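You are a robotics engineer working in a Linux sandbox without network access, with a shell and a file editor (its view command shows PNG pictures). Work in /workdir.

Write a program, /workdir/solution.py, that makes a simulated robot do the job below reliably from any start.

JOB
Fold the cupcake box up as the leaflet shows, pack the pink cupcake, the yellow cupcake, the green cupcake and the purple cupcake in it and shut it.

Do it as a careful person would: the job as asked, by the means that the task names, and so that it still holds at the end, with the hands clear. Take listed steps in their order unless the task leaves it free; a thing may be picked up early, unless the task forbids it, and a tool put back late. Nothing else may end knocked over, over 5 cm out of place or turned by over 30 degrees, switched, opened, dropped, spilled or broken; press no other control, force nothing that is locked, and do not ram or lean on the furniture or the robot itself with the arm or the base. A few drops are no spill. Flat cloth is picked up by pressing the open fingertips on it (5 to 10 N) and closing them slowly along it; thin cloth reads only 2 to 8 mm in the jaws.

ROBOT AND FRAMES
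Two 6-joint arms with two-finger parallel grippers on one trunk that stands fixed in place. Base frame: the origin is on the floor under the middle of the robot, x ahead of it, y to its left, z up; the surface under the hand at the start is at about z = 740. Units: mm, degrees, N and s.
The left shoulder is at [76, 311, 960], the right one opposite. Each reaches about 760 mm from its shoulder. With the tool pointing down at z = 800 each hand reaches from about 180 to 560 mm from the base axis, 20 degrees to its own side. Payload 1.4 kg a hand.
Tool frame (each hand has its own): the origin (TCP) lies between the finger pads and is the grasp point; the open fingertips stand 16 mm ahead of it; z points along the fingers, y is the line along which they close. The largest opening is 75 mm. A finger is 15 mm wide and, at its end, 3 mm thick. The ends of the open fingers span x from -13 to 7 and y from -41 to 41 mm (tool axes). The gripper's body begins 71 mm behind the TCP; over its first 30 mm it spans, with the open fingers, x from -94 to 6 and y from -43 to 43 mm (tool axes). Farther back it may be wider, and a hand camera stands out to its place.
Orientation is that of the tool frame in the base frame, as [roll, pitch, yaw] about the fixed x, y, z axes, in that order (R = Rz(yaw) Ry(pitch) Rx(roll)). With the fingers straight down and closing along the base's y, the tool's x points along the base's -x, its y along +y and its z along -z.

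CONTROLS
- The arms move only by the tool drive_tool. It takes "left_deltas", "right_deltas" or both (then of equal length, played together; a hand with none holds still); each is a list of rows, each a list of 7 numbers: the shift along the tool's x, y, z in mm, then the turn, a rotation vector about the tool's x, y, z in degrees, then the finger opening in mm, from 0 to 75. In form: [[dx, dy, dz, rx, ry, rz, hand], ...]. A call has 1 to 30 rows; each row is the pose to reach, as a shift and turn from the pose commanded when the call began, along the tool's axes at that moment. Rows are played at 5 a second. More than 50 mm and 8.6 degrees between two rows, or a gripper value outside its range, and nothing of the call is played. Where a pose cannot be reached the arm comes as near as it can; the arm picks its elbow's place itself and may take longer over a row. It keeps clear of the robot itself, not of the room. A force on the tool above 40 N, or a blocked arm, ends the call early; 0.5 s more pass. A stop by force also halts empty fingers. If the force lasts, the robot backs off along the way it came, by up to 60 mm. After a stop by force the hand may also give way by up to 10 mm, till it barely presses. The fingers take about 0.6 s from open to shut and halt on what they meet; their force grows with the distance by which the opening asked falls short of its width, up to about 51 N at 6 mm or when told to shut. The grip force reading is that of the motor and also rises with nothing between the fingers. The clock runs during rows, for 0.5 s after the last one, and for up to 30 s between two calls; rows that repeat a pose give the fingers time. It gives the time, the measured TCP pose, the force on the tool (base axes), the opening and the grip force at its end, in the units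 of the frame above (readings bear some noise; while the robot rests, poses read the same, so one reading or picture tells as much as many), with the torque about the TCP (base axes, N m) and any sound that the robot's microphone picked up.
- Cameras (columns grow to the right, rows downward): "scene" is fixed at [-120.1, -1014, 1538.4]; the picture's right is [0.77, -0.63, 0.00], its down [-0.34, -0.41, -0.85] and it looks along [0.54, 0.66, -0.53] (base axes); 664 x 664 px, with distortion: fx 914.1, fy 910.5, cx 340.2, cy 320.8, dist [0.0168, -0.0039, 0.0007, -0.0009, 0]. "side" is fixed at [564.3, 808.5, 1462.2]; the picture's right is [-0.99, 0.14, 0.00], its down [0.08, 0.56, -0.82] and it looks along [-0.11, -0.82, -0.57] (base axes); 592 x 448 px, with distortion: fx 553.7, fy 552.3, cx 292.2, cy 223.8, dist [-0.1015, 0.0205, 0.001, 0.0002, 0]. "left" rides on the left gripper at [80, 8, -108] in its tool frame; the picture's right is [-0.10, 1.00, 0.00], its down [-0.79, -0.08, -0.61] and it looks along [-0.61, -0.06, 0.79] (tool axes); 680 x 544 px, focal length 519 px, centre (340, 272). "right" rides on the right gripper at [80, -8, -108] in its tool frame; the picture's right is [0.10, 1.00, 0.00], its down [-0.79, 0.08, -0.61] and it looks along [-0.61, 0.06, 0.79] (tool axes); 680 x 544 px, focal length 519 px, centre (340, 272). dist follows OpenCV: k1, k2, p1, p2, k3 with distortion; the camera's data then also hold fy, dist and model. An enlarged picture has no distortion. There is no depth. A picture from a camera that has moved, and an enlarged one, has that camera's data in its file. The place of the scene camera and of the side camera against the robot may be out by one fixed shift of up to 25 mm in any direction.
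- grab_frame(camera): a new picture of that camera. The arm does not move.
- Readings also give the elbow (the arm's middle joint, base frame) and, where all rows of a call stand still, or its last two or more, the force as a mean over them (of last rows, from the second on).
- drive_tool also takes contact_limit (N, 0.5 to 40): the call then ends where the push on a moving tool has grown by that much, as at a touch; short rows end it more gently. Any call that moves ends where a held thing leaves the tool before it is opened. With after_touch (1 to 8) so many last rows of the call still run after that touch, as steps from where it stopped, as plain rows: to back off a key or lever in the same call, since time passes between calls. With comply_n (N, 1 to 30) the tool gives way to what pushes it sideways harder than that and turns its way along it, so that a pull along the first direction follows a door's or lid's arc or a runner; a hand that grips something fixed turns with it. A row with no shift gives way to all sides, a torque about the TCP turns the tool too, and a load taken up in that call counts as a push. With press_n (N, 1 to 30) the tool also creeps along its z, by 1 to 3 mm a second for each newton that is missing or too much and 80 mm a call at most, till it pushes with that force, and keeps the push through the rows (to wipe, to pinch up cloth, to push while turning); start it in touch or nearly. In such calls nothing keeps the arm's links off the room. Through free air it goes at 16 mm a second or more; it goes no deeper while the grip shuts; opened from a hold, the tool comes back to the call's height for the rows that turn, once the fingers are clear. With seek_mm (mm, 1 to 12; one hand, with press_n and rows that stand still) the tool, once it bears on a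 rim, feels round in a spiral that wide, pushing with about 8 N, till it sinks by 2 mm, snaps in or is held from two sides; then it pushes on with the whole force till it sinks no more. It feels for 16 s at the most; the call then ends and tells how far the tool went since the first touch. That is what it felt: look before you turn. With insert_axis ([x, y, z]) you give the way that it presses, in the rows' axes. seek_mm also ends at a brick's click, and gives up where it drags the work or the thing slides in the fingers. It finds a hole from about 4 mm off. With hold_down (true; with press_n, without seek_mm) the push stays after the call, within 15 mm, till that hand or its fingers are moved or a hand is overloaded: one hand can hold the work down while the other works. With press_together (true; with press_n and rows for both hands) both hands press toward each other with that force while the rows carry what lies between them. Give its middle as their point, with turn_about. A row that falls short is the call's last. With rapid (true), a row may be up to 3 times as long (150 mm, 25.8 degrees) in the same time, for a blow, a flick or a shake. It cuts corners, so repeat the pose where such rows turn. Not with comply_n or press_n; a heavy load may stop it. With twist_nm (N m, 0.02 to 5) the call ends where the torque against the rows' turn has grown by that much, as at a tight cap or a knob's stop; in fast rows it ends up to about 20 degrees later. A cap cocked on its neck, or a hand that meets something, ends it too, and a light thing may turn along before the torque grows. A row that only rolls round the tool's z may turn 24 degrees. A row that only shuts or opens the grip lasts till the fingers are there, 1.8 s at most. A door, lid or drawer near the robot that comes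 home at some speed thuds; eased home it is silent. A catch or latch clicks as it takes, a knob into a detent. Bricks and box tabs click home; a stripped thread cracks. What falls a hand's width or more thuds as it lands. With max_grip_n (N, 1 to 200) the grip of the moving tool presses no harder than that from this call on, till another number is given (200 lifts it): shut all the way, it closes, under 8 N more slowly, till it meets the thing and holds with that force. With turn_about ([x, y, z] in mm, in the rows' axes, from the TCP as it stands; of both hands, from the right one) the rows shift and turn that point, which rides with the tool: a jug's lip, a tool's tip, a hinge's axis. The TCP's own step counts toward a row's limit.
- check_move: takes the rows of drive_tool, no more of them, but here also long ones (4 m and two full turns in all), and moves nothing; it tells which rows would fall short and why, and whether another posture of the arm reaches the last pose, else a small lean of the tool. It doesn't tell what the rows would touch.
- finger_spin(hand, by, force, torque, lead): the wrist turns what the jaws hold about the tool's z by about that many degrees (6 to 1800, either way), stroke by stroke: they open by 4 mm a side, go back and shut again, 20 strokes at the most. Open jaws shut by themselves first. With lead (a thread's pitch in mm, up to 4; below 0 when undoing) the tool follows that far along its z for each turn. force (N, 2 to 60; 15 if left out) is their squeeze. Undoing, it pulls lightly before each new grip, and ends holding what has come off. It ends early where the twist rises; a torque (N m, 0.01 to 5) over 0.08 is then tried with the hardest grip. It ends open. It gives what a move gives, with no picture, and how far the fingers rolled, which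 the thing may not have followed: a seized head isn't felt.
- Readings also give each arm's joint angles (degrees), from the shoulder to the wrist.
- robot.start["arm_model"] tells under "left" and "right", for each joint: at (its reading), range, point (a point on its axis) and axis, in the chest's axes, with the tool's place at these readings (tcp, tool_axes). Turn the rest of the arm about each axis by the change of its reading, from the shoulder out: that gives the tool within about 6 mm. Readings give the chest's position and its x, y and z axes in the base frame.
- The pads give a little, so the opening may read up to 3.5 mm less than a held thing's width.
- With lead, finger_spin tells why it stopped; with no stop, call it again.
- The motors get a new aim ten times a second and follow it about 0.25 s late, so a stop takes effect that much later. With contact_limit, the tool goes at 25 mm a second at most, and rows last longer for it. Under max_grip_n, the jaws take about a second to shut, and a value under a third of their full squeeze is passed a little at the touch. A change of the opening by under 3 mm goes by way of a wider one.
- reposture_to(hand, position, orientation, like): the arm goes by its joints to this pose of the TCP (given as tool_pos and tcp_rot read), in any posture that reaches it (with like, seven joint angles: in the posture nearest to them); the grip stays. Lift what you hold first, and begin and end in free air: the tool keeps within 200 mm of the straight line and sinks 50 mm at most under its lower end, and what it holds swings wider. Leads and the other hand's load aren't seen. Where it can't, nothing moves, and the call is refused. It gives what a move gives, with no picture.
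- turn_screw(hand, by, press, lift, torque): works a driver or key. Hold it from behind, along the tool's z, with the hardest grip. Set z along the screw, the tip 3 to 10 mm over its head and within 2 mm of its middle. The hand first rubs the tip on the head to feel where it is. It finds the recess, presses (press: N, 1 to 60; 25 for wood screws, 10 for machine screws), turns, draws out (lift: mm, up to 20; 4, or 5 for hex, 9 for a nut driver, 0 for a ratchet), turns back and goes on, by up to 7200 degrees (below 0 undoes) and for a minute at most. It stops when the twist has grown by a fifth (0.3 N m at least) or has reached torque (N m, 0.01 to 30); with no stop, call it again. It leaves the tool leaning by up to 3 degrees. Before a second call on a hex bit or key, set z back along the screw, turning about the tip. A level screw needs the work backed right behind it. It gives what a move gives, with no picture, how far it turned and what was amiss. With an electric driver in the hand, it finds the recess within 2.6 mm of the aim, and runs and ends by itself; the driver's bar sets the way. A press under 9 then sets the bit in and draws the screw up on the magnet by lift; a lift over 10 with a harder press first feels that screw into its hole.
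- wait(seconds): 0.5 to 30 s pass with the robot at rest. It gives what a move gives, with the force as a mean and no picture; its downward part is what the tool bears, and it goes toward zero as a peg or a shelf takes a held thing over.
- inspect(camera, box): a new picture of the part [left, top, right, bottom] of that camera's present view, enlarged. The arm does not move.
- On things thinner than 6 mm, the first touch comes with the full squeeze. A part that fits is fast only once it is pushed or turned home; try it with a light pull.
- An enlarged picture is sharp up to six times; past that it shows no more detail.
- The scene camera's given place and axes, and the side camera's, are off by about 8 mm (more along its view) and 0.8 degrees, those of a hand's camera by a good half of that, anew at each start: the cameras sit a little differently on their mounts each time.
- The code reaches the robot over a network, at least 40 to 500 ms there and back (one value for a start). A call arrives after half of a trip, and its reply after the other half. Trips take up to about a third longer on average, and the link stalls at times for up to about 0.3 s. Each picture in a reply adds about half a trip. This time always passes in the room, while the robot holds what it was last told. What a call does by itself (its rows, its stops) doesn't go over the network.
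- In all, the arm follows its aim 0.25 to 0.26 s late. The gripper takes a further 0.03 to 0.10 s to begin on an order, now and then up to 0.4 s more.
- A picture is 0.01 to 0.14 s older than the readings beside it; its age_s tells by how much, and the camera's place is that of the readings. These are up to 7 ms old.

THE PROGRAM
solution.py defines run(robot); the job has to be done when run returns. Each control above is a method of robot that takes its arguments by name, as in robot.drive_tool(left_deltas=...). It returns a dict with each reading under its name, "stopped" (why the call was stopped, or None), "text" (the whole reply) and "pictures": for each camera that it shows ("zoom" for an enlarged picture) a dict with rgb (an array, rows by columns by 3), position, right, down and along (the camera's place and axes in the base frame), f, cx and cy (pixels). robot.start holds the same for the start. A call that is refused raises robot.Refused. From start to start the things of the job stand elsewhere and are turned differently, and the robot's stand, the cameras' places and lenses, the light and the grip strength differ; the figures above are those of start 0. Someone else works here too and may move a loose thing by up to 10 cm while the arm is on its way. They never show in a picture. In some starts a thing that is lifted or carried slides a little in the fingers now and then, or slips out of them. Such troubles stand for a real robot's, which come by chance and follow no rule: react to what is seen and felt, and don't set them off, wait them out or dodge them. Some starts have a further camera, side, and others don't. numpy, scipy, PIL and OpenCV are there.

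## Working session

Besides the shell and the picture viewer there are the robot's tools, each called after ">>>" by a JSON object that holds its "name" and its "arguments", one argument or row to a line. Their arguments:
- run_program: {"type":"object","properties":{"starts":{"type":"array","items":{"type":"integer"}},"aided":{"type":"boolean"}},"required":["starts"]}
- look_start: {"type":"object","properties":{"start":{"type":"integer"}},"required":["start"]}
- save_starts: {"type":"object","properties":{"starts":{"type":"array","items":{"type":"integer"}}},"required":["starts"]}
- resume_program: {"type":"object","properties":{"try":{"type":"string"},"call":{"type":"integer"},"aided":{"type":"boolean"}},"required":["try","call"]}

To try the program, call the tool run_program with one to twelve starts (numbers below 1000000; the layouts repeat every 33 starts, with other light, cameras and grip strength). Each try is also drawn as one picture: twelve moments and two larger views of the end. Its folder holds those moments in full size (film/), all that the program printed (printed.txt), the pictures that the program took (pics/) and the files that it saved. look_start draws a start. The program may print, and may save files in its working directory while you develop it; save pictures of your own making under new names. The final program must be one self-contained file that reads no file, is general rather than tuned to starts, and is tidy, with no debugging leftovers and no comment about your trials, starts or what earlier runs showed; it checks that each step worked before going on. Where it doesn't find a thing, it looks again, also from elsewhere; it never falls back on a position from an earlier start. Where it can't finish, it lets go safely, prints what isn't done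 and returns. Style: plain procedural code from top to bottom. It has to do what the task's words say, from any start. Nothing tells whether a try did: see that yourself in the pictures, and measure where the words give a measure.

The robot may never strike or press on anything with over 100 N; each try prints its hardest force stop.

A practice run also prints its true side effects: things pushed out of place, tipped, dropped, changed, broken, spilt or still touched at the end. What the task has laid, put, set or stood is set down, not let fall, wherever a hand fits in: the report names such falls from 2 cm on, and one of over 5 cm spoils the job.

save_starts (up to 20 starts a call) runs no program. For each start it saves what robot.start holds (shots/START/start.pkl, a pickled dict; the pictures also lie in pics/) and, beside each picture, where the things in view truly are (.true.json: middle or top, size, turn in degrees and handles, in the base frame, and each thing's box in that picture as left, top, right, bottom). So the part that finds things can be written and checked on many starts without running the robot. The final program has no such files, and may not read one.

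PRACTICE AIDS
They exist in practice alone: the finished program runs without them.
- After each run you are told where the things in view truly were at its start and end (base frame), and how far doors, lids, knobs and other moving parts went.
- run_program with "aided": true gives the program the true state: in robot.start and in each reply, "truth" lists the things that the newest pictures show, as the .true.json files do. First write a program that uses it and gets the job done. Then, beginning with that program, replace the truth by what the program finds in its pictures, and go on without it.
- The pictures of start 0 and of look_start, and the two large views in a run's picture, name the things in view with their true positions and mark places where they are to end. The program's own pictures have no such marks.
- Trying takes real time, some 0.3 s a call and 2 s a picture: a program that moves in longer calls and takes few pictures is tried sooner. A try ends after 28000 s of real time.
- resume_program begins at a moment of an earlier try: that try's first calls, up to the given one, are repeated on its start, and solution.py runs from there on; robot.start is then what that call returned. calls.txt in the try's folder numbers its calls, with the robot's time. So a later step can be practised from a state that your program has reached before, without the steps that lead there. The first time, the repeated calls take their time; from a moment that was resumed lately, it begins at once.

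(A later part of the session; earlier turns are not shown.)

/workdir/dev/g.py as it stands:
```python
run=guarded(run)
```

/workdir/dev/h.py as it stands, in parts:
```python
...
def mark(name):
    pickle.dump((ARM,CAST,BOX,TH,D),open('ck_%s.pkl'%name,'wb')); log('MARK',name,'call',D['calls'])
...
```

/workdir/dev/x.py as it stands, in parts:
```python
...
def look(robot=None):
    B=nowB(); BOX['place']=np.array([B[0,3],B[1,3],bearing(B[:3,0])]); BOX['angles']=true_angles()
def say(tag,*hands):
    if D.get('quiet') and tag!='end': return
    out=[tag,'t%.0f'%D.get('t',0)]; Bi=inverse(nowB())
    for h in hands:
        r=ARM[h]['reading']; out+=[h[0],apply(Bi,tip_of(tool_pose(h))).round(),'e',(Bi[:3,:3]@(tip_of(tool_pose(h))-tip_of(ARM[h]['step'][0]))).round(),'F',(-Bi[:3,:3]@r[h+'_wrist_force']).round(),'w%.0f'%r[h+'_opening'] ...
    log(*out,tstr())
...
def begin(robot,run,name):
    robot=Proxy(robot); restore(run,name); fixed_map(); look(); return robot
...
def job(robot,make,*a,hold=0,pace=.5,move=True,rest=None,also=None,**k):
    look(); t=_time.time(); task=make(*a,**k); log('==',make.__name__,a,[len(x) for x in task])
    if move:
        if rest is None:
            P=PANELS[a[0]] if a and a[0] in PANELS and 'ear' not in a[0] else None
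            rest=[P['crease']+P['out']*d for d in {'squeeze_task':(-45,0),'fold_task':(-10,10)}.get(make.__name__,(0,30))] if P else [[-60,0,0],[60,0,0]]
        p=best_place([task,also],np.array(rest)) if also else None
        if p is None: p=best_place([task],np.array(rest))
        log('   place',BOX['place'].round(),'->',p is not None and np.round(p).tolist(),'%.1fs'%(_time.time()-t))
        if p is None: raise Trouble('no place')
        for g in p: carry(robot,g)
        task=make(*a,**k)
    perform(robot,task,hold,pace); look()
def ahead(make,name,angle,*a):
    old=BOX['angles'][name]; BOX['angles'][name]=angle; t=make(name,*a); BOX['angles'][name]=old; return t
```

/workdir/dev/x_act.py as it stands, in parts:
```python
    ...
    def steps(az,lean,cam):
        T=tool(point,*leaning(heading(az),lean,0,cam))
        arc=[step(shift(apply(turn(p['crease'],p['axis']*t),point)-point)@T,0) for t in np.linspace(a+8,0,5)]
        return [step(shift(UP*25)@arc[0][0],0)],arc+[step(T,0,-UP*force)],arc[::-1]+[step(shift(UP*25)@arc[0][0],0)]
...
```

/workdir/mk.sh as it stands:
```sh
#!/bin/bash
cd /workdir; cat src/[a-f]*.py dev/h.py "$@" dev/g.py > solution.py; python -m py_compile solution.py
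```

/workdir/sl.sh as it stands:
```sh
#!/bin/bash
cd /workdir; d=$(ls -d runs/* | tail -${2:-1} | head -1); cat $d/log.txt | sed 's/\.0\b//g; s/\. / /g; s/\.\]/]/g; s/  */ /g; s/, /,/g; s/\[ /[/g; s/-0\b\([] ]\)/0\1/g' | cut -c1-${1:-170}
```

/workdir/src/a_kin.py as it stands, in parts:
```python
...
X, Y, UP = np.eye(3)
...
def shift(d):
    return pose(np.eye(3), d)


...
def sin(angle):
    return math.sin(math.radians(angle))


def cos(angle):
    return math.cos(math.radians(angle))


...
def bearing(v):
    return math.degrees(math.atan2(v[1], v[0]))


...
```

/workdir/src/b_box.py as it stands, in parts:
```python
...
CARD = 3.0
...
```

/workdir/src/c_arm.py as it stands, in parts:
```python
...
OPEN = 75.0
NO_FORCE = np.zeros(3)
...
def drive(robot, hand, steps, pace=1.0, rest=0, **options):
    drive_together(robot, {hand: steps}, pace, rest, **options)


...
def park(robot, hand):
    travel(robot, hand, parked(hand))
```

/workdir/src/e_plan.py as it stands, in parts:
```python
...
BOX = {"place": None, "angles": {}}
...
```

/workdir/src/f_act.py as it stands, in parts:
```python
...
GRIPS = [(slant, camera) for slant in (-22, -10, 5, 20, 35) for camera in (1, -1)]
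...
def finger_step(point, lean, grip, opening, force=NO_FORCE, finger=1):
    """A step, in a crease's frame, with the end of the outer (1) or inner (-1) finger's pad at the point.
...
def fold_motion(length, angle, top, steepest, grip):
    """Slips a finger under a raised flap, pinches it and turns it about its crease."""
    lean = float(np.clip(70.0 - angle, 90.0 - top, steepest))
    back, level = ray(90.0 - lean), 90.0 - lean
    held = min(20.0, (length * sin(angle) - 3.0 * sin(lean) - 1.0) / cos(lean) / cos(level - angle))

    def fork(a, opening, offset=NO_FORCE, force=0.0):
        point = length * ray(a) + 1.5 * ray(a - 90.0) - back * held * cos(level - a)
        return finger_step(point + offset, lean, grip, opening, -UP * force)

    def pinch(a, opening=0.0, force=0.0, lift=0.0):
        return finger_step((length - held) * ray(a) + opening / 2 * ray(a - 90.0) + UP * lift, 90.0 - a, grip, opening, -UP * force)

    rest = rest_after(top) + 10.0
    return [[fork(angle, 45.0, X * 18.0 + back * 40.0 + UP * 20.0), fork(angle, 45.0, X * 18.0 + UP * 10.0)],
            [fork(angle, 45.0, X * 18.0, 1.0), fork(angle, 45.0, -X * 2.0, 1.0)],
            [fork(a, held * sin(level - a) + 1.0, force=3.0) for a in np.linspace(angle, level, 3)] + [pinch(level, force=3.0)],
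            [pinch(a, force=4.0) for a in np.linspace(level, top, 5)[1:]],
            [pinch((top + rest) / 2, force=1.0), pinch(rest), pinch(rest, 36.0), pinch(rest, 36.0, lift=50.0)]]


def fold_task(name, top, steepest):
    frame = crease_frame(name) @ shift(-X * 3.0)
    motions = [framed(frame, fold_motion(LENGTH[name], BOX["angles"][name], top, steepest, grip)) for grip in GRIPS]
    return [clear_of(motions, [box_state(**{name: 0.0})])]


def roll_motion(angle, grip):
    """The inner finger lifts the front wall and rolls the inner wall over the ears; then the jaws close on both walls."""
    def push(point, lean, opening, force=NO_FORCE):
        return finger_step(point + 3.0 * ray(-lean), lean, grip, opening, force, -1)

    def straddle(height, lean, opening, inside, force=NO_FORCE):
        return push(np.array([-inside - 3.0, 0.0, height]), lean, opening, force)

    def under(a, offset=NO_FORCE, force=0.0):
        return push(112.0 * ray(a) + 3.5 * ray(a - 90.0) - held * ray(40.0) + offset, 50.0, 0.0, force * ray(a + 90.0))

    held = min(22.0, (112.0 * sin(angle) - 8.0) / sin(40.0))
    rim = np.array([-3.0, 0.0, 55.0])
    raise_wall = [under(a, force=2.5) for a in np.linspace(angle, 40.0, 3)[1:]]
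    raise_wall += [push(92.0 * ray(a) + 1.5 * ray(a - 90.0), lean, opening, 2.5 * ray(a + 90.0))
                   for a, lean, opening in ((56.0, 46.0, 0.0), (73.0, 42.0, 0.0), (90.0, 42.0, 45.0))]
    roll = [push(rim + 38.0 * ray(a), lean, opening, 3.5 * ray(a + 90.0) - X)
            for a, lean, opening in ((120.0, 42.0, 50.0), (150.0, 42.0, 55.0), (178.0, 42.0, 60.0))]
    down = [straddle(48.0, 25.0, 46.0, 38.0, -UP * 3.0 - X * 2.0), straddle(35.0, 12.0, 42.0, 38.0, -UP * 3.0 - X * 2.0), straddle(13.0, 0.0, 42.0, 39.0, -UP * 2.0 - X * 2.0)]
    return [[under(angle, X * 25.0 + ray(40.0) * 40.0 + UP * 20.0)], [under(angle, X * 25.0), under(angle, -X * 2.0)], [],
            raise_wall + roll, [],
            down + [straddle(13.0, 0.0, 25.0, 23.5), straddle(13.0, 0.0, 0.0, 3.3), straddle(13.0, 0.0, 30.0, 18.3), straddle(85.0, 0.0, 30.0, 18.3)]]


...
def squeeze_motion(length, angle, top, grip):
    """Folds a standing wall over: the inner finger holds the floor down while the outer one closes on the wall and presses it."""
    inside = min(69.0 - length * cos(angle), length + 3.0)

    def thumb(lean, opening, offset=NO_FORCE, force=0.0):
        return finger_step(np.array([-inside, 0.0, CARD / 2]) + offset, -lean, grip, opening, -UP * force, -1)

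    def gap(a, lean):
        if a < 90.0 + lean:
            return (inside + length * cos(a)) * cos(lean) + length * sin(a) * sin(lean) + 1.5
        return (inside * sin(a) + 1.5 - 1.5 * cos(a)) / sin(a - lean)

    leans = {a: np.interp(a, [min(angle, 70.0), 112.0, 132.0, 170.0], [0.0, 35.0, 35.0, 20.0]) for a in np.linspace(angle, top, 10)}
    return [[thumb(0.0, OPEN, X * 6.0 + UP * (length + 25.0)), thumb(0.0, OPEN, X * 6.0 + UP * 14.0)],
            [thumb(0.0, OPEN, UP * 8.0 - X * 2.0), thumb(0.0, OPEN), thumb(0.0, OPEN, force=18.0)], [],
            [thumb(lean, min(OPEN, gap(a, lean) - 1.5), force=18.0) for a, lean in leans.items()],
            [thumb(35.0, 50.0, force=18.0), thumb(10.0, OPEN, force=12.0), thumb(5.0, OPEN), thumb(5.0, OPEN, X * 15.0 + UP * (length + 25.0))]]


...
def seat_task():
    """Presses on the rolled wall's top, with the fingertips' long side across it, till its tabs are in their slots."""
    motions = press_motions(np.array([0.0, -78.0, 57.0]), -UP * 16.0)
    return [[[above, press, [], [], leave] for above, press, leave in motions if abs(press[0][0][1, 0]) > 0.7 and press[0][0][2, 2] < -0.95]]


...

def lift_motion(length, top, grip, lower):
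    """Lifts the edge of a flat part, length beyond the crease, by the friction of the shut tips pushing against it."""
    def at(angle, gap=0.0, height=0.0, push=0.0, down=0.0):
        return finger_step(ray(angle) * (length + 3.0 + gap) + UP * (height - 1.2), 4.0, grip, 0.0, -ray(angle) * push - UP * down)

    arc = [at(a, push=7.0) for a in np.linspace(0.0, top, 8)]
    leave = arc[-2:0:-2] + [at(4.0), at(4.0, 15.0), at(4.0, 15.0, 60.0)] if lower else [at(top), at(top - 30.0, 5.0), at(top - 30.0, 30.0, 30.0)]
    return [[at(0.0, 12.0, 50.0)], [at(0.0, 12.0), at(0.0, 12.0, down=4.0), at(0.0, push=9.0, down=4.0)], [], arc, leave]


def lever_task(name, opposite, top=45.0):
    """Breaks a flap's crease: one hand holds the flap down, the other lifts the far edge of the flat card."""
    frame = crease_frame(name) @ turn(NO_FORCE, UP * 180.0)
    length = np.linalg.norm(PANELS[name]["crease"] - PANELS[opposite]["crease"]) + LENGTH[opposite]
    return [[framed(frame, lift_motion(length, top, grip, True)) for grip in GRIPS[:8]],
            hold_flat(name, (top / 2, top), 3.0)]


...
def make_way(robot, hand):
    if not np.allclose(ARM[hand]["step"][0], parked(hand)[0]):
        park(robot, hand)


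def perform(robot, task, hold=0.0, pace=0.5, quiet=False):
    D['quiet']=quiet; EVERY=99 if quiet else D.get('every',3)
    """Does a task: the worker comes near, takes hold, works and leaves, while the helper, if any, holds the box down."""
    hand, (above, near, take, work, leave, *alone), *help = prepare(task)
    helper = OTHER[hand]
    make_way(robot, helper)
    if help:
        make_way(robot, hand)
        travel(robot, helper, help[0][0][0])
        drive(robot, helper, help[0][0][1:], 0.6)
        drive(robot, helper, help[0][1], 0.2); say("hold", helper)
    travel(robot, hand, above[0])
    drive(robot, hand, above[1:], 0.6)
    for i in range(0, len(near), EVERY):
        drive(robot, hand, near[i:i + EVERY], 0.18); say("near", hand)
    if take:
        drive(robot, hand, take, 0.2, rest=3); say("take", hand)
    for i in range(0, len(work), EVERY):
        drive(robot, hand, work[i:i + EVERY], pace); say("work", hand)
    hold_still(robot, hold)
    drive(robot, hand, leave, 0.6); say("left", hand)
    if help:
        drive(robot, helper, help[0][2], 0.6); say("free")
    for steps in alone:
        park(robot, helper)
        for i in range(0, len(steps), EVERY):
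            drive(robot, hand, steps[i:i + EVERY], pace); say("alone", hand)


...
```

```bash
cd /workdir
python - <<'E'
s=open('src/f_act.py').read()
s=s.replace('''            down + [straddle(13.0, 0.0, 25.0, 23.5), straddle(13.0, 0.0, 0.0, 3.3), straddle(13.0, 0.0, 30.0, 18.3), straddle(85.0, 0.0, 30.0, 18.3)]]''','''            down + [straddle(16.0, 0.0, 25.0, 23.5), straddle(22.0, 0.0, 15.0, 10.8)], [straddle(22.0, 0.0, 0.0, 3.3)],
            [straddle(12.0, 0.0, 0.0, 3.3, -UP * 12.0), straddle(12.0, 0.0, 0.0, 3.3)],
            [straddle(12.0, 0.0, 25.0, 15.8), straddle(15.0, 0.0, OPEN, 60.0), straddle(90.0, 0.0, OPEN, 60.0)]]''')
s=s.replace('''        park(robot, helper)
        for i in range(0, len(steps), EVERY):
            drive(robot, hand, steps[i:i + EVERY], pace); say("alone", hand)
''','''        make_way(robot, helper)
        drive(robot, hand, steps, 0.25, rest=5, max_grip_n=200 if steps is alone[-1] else 8); say("alone", hand)
''')
s=s.replace("np.array([0.0, -78.0, 57.0]), -UP * 16.0","np.array([0.0, -76.0, 58.0]), -UP * 25.0").replace("[2, 2] < -0.95","[2, 2] < -0.96")
s=s.replace('''    inside = min(69.0 - length * cos(angle), length + 3.0)

    def thumb(lean, opening, offset=NO_FORCE, force=0.0):
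        return finger_step(np.array([-inside, 0.0, CARD / 2]) + offset, -lean, grip, opening, -UP * force, -1)
''','''    inside = min(69.0 - length * cos(angle), 62.0)
    top = top if inside > length + 8.0 else min(top, 142.0)

    def thumb(lean, opening, offset=NO_FORCE, force=0.0):
        return finger_step(np.array([-inside, 0.0, CARD / 2]) + offset, -lean, grip, opening, -UP * force - X * 4.0 * (opening < 45.0), -1)
''')
s=s.replace('''    leans = {a: np.interp(a, [min(angle, 70.0), 112.0, 132.0, 170.0], [0.0, 35.0, 35.0, 20.0]) for a in np.linspace(angle, top, 10)}''','''    leans = {a: min(np.interp(a, [min(angle, 70.0), 112.0], [0.0, 35.0]), bearing([inside + 0.78 * length * cos(a), 0.78 * length * sin(a)]))
             for a in np.linspace(angle, top, 10)}''')
s=s.replace("thumb(0.0, OPEN, X * 6.0 + UP * (length + 25.0)), thumb(0.0, OPEN, X * 6.0 + UP * 14.0)]","thumb(0.0, OPEN, X * 6.0 + UP * (length + 25.0)), thumb(0.0, OPEN, X * 6.0 + UP * 14.0)]")
s=s.replace('''    held = min(20.0, (length * sin(angle) - 3.0 * sin(lean) - 1.0) / cos(lean) / cos(level - angle))''','''    clearance = np.clip(length * sin(angle) / 3.0 - 1.0, 1.5, 4.0)
    held = min(20.0, (length * sin(angle) - 3.0 * sin(lean) - clearance) / cos(lean) / cos(level - angle))''')
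s=s.replace("[fork(angle, 45.0, X * 18.0, 1.0), fork(angle, 45.0, -X * 2.0, 1.0)]","[fork(angle, 45.0, X * 18.0), fork(angle, 45.0, -X)]")
s=s.replace('''[fork(a, held * sin(level - a) + 1.0, force=3.0) for a in np.linspace(angle, level, 3)] + [pinch(level, force=3.0)]''','''[fork(a, held * sin(level - a) + 1.0, force=f) for a, f in zip(np.linspace(angle, level, 3), (0.0, 2.0, 3.0))] + [pinch(level, force=3.0)]''')
open('src/f_act.py','w').write(s)
E
cat > dev/e16.py <<'E'
def run(robot):
    robot=begin(robot,'061_start10','click'); D['start']=10
    for w,top,goal in (('left wing',158,87),('flap',172,98),('right wing',158,87)):
        job(robot,tilt_task,w,58,hold=4,also=ahead(fold_task,w,20,104,45))
        job(robot,fold_task,w,104,45,hold=5)
        for i in range(3):
            if BOX['angles'][w]<goal: job(robot,squeeze_task,w,top,hold=8,pace=.3)
        mark(w[:4])
E
./mk.sh dev/x.py dev/e16.py
```

```text
(no output)
```

>>> {"name": "resume_program", "arguments": {
  "try": "061_start10",
  "call": 269,
  "aided": true
}}

```text
start 10: the program ran to its end; ended at 881 s after 57 calls; force stops 1, the hardest at 40 N; side effects: cake box left dust is still touched; picture: runs/062_start10/film.png
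truly, at the start (base frame, mm): cupcake box middle [413.0, -6.0, 741.0], turned 173.0 degrees; pink cupcake middle [633.0, 80.0, 761.0], turned -125.0 degrees; cupcake box inside top [413.0, -8.0, 743.0], turned 173.0 degrees; yellow cupcake middle [400.0, 282.0, 761.0], turned 117.0 degrees; green cupcake middle [640.0, 235.0, 761.0], turned -166.0 degrees; purple cupcake middle [444.0, 352.0, 761.0], turned 5.0 degrees; cupcake box right back ear middle [297.0, -99.0, 741.0], turned to 0.0 degrees (shut 90.0, open 0.0); cupcake box right side middle [311.0, 7.0, 741.0], turned to -0.0 degrees (shut 90.0, open 0.0); cupcake box back wall middle [399.0, -113.0, 741.0], turned to -0.0 degrees (shut 90.0, open 0.0); cupcake box right lid wing middle [293.0, -207.0, 741.0], turned to 0.0 degrees (shut 90.0, open 0.0); cupcake box right front ear middle [325.0, 114.0, 741.0], turned to -0.0 degrees (shut 90.0, open 0.0); cupcake box lid middle [385.0, -215.0, 741.0], turned to -0.0 degrees (shut 90.0, open 0.0); cupcake box front wall middle [427.0, 101.0, 741.0], turned to -0.0 degrees (shut 90.0, open 0.0); cupcake box inner wall middle [435.0, 160.0, 741.0], turned to -0.0 degrees (shut 90.0, open 0.0); cupcake box wall top middle [431.0, 131.0, 741.0], turned to -0.0 degrees (shut 90.0, open 0.0); cupcake box left back ear middle [501.0, -126.0, 741.0], turned to 0.0 degrees (shut 90.0, open 0.0)
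truly, at the end (base frame, mm): cupcake box middle [389.0, -267.0, 743.0], turned -29.0 degrees; pink cupcake middle [635.0, 79.0, 761.0], turned -126.0 degrees; cupcake box inside top [390.0, -265.0, 744.0], turned -29.0 degrees; yellow cupcake middle [400.0, 282.0, 761.0], turned 117.0 degrees; green cupcake middle [640.0, 235.0, 761.0], turned -166.0 degrees; purple cupcake middle [444.0, 352.0, 761.0], turned 5.0 degrees; cupcake box left lid wing middle [411.0, -34.0, 744.0], turned to 9.1 degrees (shut 90.0, open 0.0); cupcake box lid middle [490.0, -81.0, 743.0], turned to 0.0 degrees (shut 90.0, open 0.0); cupcake box lid flap middle [537.0, 5.0, 743.0], turned to 0.5 degrees (shut 90.0, open 0.0); cupcake box back wall middle [441.0, -172.0, 743.0], turned to -0.1 degrees (shut 90.0, open 0.0); cupcake box left back ear middle [384.0, -176.0, 769.0], turned to 92.0 degrees (shut 90.0, open 0.0); cupcake box right lid wing middle [573.0, -123.0, 745.0], turned to 0.6 degrees (shut 90.0, open 0.0); cupcake box right back ear middle [467.0, -220.0, 769.0], turned to 90.2 degrees (shut 90.0, open 0.0); cupcake box left side middle [321.0, -230.0, 768.0], turned to 89.1 degrees (shut 90.0, open 0.0); cupcake box right side middle [455.0, -303.0, 771.0], turned to 91.3 degrees (shut 90.0, open 0.0); cupcake box inner wall middle [353.0, -332.0, 770.0], turned to 90.2 degrees (shut 90.0, open 0.0)
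truly, parts that move: cupcake box right back ear turns from 90 (shut) to 0 (open) degrees: 0 at the start, 0 to 90.5 on the way, 90.2 at the end; cupcake box right side turns from 90 (shut) to 0 (open) degrees: -0 at the start, -0 to 91.5 on the way, 91.3 at the end; cupcake box back wall turns from 90 (shut) to 0 (open) degrees: -0 at the start, -1.4 to 0.5 on the way, -0.1 at the end; cupcake box right lid wing turns from 90 (shut) to 0 (open) degrees: 0 at the start, 0 to 0.6 on the way, 0.6 at the end; cupcake box right front ear turns from 90 (shut) to 0 (open) degrees: -0 at the start, -0 to 89.6 on the way, 89.6 at the end; cupcake box lid turns from 90 (shut) to 0 (open) degrees: -0 at the start, -0 to 0.4 on the way, 0 at the end; cupcake box front wall turns from 90 (shut) to 0 (open) degrees: -0 at the start, -0 to 89.7 on the way, 89.5 at the end; cupcake box inner wall turns from 90 (shut) to 0 (open) degrees: -0 at the start, -0 to 104.5 on the way, 90.2 at the end
```

```bash
cd /workdir; ./sl.sh 200
```

```text
== tilt_task ('left wing',58) [39,50]
 place [402 -48 18] -> [[402,-48,18],[440,-200,-15]] 2.8s
 way right [1] margin 16
 carried 1 [442 -188 -15]
 way right [15,17] margin 16
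hold t751 l [-100 229 3] e [-2 0 -3] F [1 0 -14] w0 box(448,-200,742,-15 t0) lw=0 
near t756 r [79 -42 39] e [3 -1 4] F [0 0 0] w40 
take t758 r [79 -41 38] e [3 -1 3] F [2 2 -1] w2 box(448,-200,742,-16 t0) 
work t761 r [49 -41 116] e [5 -1 2] F [-3 0 0] w2 box(435,-197,783,-16 t32) rs=92 lw=29 
work t763 r [16 -40 148] e [4 -1 3] F [-1 0 -1] w2 box(415,-192,804,-16 t56) lw=52 
left t772 r [76 -48 80] e [-1 0 -4] F [1 0 0] w40 box(448,-201,744,-16 t2) lw=2 
free t774 box(447,-200,742,-16 t0) lw=12 
== fold_task ('left wing',104,45) [10]
 place [441 -188 -15] -> [] 0.2s
 way left [9] margin 10
near t784 l [-97 227 23] e [-1 0 1] F [1 1 -1] w45 box(448,-201,741,-16 t0) 
take t788 l [-136 227 8] e [-19 4 -22] F [0 1 0] w0 box(454,-203,741,-19 t0) lw=12 
work t791 l [-98 229 30] e [-9 5 -12] F [0 0 -1] w0 
work t792 l [-81 229 28] e [-2 5 -13] F [4 0 0] w0 
left t802 l [-109 223 84] e [-1 0 -3] F [-1 0 2] w36 
== squeeze_task ('left wing',158) [7]
 place [448 -191 -18] -> [[448,-191,-18],[360,-240,-15]] 0.2s
 way right [1] margin 16
 carried 1 [364 -237 -16]
 way right [4] margin 13
near t824 r [-88 224 2] e [-3 -3 -3] F [1 0 -17] w75 box(370,-247,742,-17 t0) 
work t826 r [-80 227 9] e [-5 -3 -2] F [2 0 -17] w64 box(370,-248,742,-16 t0) lw=29 
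work t828 r [-87 225 14] e [-13 -4 -1] F [1 0 -17] w45 box(372,-251,742,-18 t0) lw=17 
work t830 r [-73 224 9] e [-11 -5 -1] F [7 -1 -17] w19 
work t832 r [-71 224 8] e [-11 -5 -2] F [6 -1 -17] w16 
left t843 r [-108 227 76] e [0 -1 -3] F [-1 0 0] w75 box(373,-251,742,-18 t0) 
== squeeze_task ('left wing',158) [7]
 place [367 -240 -17] -> [] 0.2s
 way right [4] margin 13
near t850 r [-87 223 3] e [-3 -4 -3] F [1 0 -17] w75 
work t852 r [-80 223 8] e [-4 -4 -2] F [1 0 -16] w63 box(372,-251,742,-18 t0) lw=29 
work t854 r [-88 222 14] e [-11 -6 -1] F [2 0 -16] w45 box(375,-255,742,-20 t0) lw=38 
work t856 r [-74 222 9] e [-9 -6 -2] F [6 1 -17] w19 lw=17 
work t857 r [-73 222 8] e [-9 -6 -2] F [5 0 -17] w17 
left t869 r [-110 226 75] e [0 1 -4] F [-1 0 1] w75 box(376,-254,742,-20 t0) 
== squeeze_task ('left wing',158) [7]
 place [370 -243 -19] -> [] 0.2s
 way right [4] margin 12
near t875 r [-86 224 3] e [-2 -3 -3] F [0 -1 -18] w75 
work t877 r [-80 223 9] e [-4 -4 -2] F [1 -1 -17] w63 box(375,-254,742,-20 t0) lw=25 
work t879 r [-87 221 14] e [-12 -6 -1] F [3 1 -19] w46 box(377,-257,742,-22 t0) lw=35 
 ODD ['stops so far: 1,the hardest at 40 N','stopped in row 7 (right hand): the force on the tool passed its limit at 40 N (the readings are from after the stop); the commanded pose is now the measure
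TROUBLE an arm was held up: stopped in row 7 (right hand): the force on the tool passed 
end t881 l [-387 572 269] e [0 0 0] F [0 0 0] w75 r [-100 222 18] e [0 0 0] F [1 -1 -2] w23 box(390,-266,742,-28 t1) lw=10 
```

```bash
cd /workdir
python - <<'E'
s=open('src/f_act.py').read()
s=s.replace("quiet=False):","quiet=False, early=False):")
s=s.replace('''    drive(robot, hand, leave, 0.6); say("left", hand)
    if help:
        drive(robot, helper, help[0][2], 0.6); say("free")
''','''    if early:
        drive(robot, helper, help[0][2], 0.3); say("free")
    drive(robot, hand, leave, 0.5); say("left", hand)
    if help and not early:
        drive(robot, helper, help[0][2], 0.3); say("free")
''')
s=s.replace("shift(-X * 3.0)","shift(-X * 6.0)").replace("top, steepest, grip)) for grip in GRIPS]","top, steepest, grip)) for grip in GRIPS[:8]]")
s=s.replace("X * 18.0 + back * 40.0","X * 22.0 + back * 40.0").replace("X * 18.0 + UP * 10.0","X * 22.0 + UP * 10.0").replace("fork(angle, 45.0, X * 18.0)","fork(angle, 45.0, X * 22.0)")
s=s.replace("def lift_motion(length, top, grip, lower):","def lift_motion(length, top, grip):").replace("lift_motion(length, top, grip, True)","lift_motion(length, top, grip)")
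s=s.replace('''    leave = arc[-2:0:-2] + [at(4.0), at(4.0, 15.0), at(4.0, 15.0, 60.0)] if lower else [at(top), at(top - 30.0, 5.0), at(top - 30.0, 30.0, 30.0)]''','''    leave = [at(top * 0.7, push=6.0), at(top * 0.35, push=4.0), at(top * 0.3), at(top * 0.3, 20.0), at(top * 0.3, 20.0, 40.0)]''')
open('src/f_act.py','w').write(s)
s=open('dev/x.py').read()
s=s.replace("perform(robot,task,hold,pace); look()","perform(robot,task,hold,pace,early=make is tilt_task); look()")
open('dev/x.py','w').write(s)
E
cat > dev/e16.py <<'E'
def run(robot):
    robot=begin(robot,'061_start10','click'); D['start']=10; D['every']=5
    for w,top,goal in (('left wing',158,87),('flap',172,98),('right wing',158,87)):
        job(robot,tilt_task,w,55,hold=2,also=ahead(fold_task,w,20,104,45))
        for i in range(2):
            if BOX['angles'][w]<45: job(robot,fold_task,w,104,45,hold=5)
        for i in range(3):
            if 45<BOX['angles'][w]<goal: job(robot,squeeze_task,w,top,hold=8,pace=.3)
        mark(w[:4])
E
./mk.sh dev/x.py dev/e16.py
```

```text
(no output)
```

>>> {"name": "resume_program", "arguments": {
  "try": "061_start10",
  "call": 269,
  "aided": true
}}

```text
start 10: the program ran to its end; ended at 1187 s after 138 calls; force stops 0; side effects: none; picture: runs/063_start10/film.png
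truly, at the start (base frame, mm): cupcake box middle [413.0, -6.0, 741.0], turned 173.0 degrees; pink cupcake middle [633.0, 80.0, 761.0], turned -125.0 degrees; cupcake box inside top [413.0, -8.0, 743.0], turned 173.0 degrees; yellow cupcake middle [400.0, 282.0, 761.0], turned 117.0 degrees; green cupcake middle [640.0, 235.0, 761.0], turned -166.0 degrees; purple cupcake middle [444.0, 352.0, 761.0], turned 5.0 degrees; cupcake box right back ear middle [297.0, -99.0, 741.0], turned to 0.0 degrees (shut 90.0, open 0.0); cupcake box right side middle [311.0, 7.0, 741.0], turned to -0.0 degrees (shut 90.0, open 0.0); cupcake box back wall middle [399.0, -113.0, 741.0], turned to -0.0 degrees (shut 90.0, open 0.0); cupcake box right lid wing middle [293.0, -207.0, 741.0], turned to 0.0 degrees (shut 90.0, open 0.0); cupcake box right front ear middle [325.0, 114.0, 741.0], turned to -0.0 degrees (shut 90.0, open 0.0); cupcake box lid middle [385.0, -215.0, 741.0], turned to -0.0 degrees (shut 90.0, open 0.0); cupcake box front wall middle [427.0, 101.0, 741.0], turned to -0.0 degrees (shut 90.0, open 0.0); cupcake box inner wall middle [435.0, 160.0, 741.0], turned to -0.0 degrees (shut 90.0, open 0.0); cupcake box wall top middle [431.0, 131.0, 741.0], turned to -0.0 degrees (shut 90.0, open 0.0); cupcake box left back ear middle [501.0, -126.0, 741.0], turned to 0.0 degrees (shut 90.0, open 0.0)
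truly, at the end (base frame, mm): cupcake box middle [369.0, -287.0, 742.0], turned -152.0 degrees; pink cupcake middle [635.0, 79.0, 761.0], turned -126.0 degrees; cupcake box inside top [369.0, -288.0, 743.0], turned -152.0 degrees; yellow cupcake middle [400.0, 283.0, 761.0], turned 118.0 degrees; green cupcake middle [640.0, 235.0, 761.0], turned -166.0 degrees; purple cupcake middle [444.0, 352.0, 761.0], turned 5.0 degrees; cupcake box right lid wing middle [408.0, -510.0, 762.0], turned to 92.0 degrees (shut 90.0, open 0.0); cupcake box lid middle [469.0, -473.0, 741.0], turned to 0.0 degrees (shut 90.0, open 0.0); cupcake box lid flap middle [504.0, -538.0, 763.0], turned to 96.9 degrees (shut 90.0, open 0.0); cupcake box back wall middle [420.0, -382.0, 742.0], turned to -0.1 degrees (shut 90.0, open 0.0); cupcake box right back ear middle [365.0, -378.0, 767.0], turned to 90.0 degrees (shut 90.0, open 0.0); cupcake box left lid wing middle [534.0, -441.0, 762.0], turned to 88.8 degrees (shut 90.0, open 0.0); cupcake box left back ear middle [446.0, -333.0, 767.0], turned to 91.7 degrees (shut 90.0, open 0.0); cupcake box right side middle [302.0, -323.0, 768.0], turned to 91.3 degrees (shut 90.0, open 0.0); cupcake box left side middle [435.0, -251.0, 768.0], turned to 91.4 degrees (shut 90.0, open 0.0); cupcake box right front ear middle [291.0, -240.0, 767.0], turned to 89.6 degrees (shut 90.0, open 0.0)
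truly, parts that move: cupcake box right back ear turns from 90 (shut) to 0 (open) degrees: 0 at the start, 0 to 90.5 on the way, 90 at the end; cupcake box right side turns from 90 (shut) to 0 (open) degrees: -0 at the start, -0 to 91.5 on the way, 91.3 at the end; cupcake box back wall turns from 90 (shut) to 0 (open) degrees: -0 at the start, -1.6 to 4.2 on the way, -0.1 at the end; cupcake box right lid wing turns from 90 (shut) to 0 (open) degrees: 0 at the start, -0.1 to 154.3 on the way, 92 at the end; cupcake box right front ear turns from 90 (shut) to 0 (open) degrees: -0 at the start, -0 to 89.6 on the way, 89.6 at the end; cupcake box lid turns from 90 (shut) to 0 (open) degrees: -0 at the start, -0.9 to 2.7 on the way, 0 at the end; cupcake box front wall turns from 90 (shut) to 0 (open) degrees: -0 at the start, -0 to 89.6 on the way, 89.5 at the end; cupcake box inner wall turns from 90 (shut) to 0 (open) degrees: -0 at the start, -0 to 91.7 on the way, 91.5 at the end
```

```bash
cd /workdir; ./sl.sh 200 | grep -v '^ way'
```

```text
== tilt_task ('left wing',55) [39,52]
 place [402 -48 18] -> [[402,-48,18],[360,-160,-30]] 5.0s
 carried 1 [362 -159 -30]
hold t756 l [-104 227 3] e [-1 0 -4] F [0 -2 -15] w0 box(369,-169,742,-31 t0) lw=0 
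near t761 r [78 41 37] e [1 1 2] F [0 0 0] w40 
take t763 r [79 41 37] e [2 1 2] F [0 1 0] w2 
work t768 r [20 41 143] e [1 -1 0] F [-1 0 0] w2 box(339,-153,801,-32 t52) rs=91 B=-2 lw=48 L=1 
free t773 box(342,-151,803,-34 t53) B=4 lw=34 L=2 
left t779 r [81 21 77] e [0 -1 -4] F [0 -1 1] w40 box(366,-166,741,-32 t0) B=0 lw=25 L=0 
== fold_task ('left wing',104,45) [8]
 place [359 -156 -31] -> [] 0.2s
near t789 r [-82 227 22] e [-1 0 -2] F [0 2 -1] w45 box(367,-167,741,-32 t0) 
take t792 r [-93 226 21] e [0 2 0] F [0 -1 -3] w2 box(370,-167,742,-33 t0) lw=43 
work t796 r [-66 225 32] e [2 1 3] F [1 0 -3] w2 box(371,-167,742,-33 t0) lw=102 P=1 L=-1 
left t806 r [-88 224 71] e [0 -1 -6] F [-1 0 2] w36 box(371,-168,741,-33 t0) lw=59 L=0 
== squeeze_task ('left wing',158) [7]
 place [364 -158 -32] -> [[364,-158,-32],[360,-240,-15]] 0.3s
 carried 1 [360 -238 -15]
near t824 r [-67 224 3] e [-3 -3 -2] F [0 -1 -19] w75 box(366,-248,742,-16 t0) 
work t827 r [-52 224 15] e [-2 -3 -1] F [1 -1 -18] w56 box(365,-248,742,-16 t0) lw=92 
work t829 r [-39 223 12] e [-2 -4 -2] F [6 0 -16] w30 lw=130 
left t842 r [-78 226 74] e [1 -1 -5] F [1 3 1] w75 box(366,-248,742,-16 t0) lw=77 
== squeeze_task ('left wing',158) [7]
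 place [360 -238 -15] -> [] 0.2s
near t848 r [-54 224 2] e [-3 -3 -3] F [1 -1 -16] w75 
work t852 r [-35 224 20] e [0 -4 -1] F [3 1 -18] w57 box(365,-248,742,-16 t0) lw=111 
work t854 r [-26 224 11] e [-1 -4 -1] F [3 -1 -18] w31 lw=150 
left t867 r [-66 226 75] e [-1 -1 -4] F [-1 1 0] w75 lw=89 
MARK left call 313
== tilt_task ('flap',55) [39,47]
 place [359 -238 -15] -> [[359,-238,-15],[480,-400,15]] 2.4s
 carried 1 [484 -390 15]
hold t894 l [0 318 4] e [-1 0 -3] F [2 -2 -17] w0 box(486,-402,742,14 t0) T=88 I=91 P=0 
near t899 r [39 -78 36] e [-2 1 1] F [1 -1 0] w40 
take t901 r [39 -84 38] e [-1 -5 3] F [2 1 0] w8 box(487,-402,743,14 t0) T=89 
work t905 r [37 -22 324] e [0 -1 3] F [1 1 0] w8 box(460,-279,980,14 t55) P=56 L=2 
free t911 P=35 L=3 
left t917 r [21 -88 79] e [3 0 -2] F [-3 1 0] w40 box(489,-392,741,13 t0) T=88 P=29 L=0 
== fold_task ('flap',104,45) [7]
 place [486 -380 14] -> [] 0.2s
near t928 r [-1 295 21] e [-1 1 -4] F [-2 -1 0] w45 
take t931 r [4 304 22] e [2 1 0] F [-2 -1 -3] w2 box(488,-395,742,13 t0) P=47 
work t935 r [4 278 29] e [3 -1 1] F [-3 0 -4] w2 box(489,-395,742,13 t0) P=103 
left t944 r [-2 296 72] e [-1 -1 -4] F [1 0 0] w36 box(486,-395,742,12 t0) P=59 
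== squeeze_task ('flap',172) [6]
 place [483 -383 13] -> [] 0.2s
near t953 r [-6 280 3] e [-6 0 -4] F [0 0 -19] w75 
work t957 r [-6 265 14] e [-6 0 -4] F [0 1 -17] w56 box(485,-394,742,12 t0) P=91 
work t960 r [-4 252 11] e [-5 0 -4] F [0 -4 -18] w29 P=128 
left t972 r [3 294 78] e [-3 -1 -3] F [0 1 1] w75 box(485,-395,742,13 t0) P=76 
== squeeze_task ('flap',172) [6]
 place [482 -383 14] -> [] 0.3s
near t979 r [4 269 2] e [4 1 -2] F [3 1 -16] w75 box(485,-395,741,13 t0) 
work t983 r [4 249 17] e [4 -1 -2] F [3 -1 -17] w52 box(485,-394,741,13 t0) P=114 
work t987 r [4 242 6] e [4 0 -1] F [-1 -3 -19] w30 box(485,-393,742,13 t0) P=163 
left t1000 r [0 282 75] e [0 0 -3] F [3 1 1] w75 box(485,-394,742,13 t0) P=97 
== squeeze_task ('flap',172) [6]
 place [482 -382 14] -> [] 0.2s
near t1006 r [3 266 2] e [3 3 -2] F [1 0 -19] w75 box(485,-394,741,13 t0) 
work t1009 r [3 245 16] e [4 2 -1] F [-1 0 -17] w48 box(485,-392,742,13 t0) P=121 
work t1013 r [3 243 6] e [4 1 -1] F [0 -3 -18] w34 P=161 
left t1026 r [1 277 75] e [1 -1 -3] F [-1 -1 1] w75 box(485,-393,742,13 t0) P=97 
MARK flap call 358
== tilt_task ('right wing',55) [39,34]
 place [482 -381 14] -> [[360,-240,-90],[400,-160,-150]] 7.7s
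 carried 1 [354 -235 -90]
 carried 1 [400 -154 -150]
hold t1075 r [102 228 2] e [0 1 -3] F [-2 1 -16] w0 box(407,-165,742,-151 t0) 
near t1082 l [-78 -41 37] e [-1 -1 2] F [0 3 0] w40 
take t1083 l [-77 -41 38] e [-1 0 3] F [2 0 0] w2 box(408,-165,742,-151 t0) 
work t1087 l [-19 -42 145] e [-4 -2 2] F [1 0 -1] w2 box(382,-179,802,-151 t53) ls=91 L=2 rw=49 
free t1093 box(385,-181,804,-149 t53) rw=34 
left t1097 l [-79 -58 79] e [2 2 -2] F [-1 -2 1] w40 box(404,-167,742,-152 t0) L=0 rw=25 
== fold_task ('right wing',104,45) [7]
 place [397 -156 -151] -> [] 0.3s
near t1107 r [86 226 23] e [1 0 1] F [-1 1 0] w45 box(406,-165,742,-151 t0) 
take t1109 r [95 226 23] e [-3 2 3] F [0 0 -3] w2 box(413,-164,742,-151 t0) rw=43 
work t1113 r [69 224 33] e [-8 2 6] F [-2 3 -5] w2 box(421,-163,742,-152 t0) rw=102 
left t1123 r [94 221 71] e [0 -1 -4] F [1 0 1] w36 box(421,-164,741,-152 t0) rw=58 
== squeeze_task ('right wing',158) [2]
 place [414 -153 -151] -> [[414,-153,-151],[360,-280,-150]] 0.3s
 carried 1 [364 -277 -151]
near t1143 r [66 226 5] e [2 -1 -1] F [0 -1 -18] w75 box(369,-287,742,-152 t0) 
work t1146 r [51 226 17] e [0 -1 0] F [-1 0 -18] w56 rw=95 
work t1149 r [38 225 14] e [0 -2 0] F [-6 0 -19] w30 rw=135 
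left t1161 r [78 226 76] e [-1 -1 -3] F [-1 1 1] w75 rw=80 
== squeeze_task ('right wing',158) [2]
 place [364 -277 -151] -> [] 0.2s
near t1168 r [51 225 4] e [2 -2 0] F [0 0 -17] w75 
work t1171 r [32 225 21] e [-2 -2 0] F [-2 0 -18] w57 rw=117 
work t1174 r [24 225 12] e [-2 -2 1] F [-2 -1 -18] w32 rw=154 
left t1187 r [63 225 74] e [0 -3 -5] F [0 0 2] w75 rw=92 
MARK righ call 407
```

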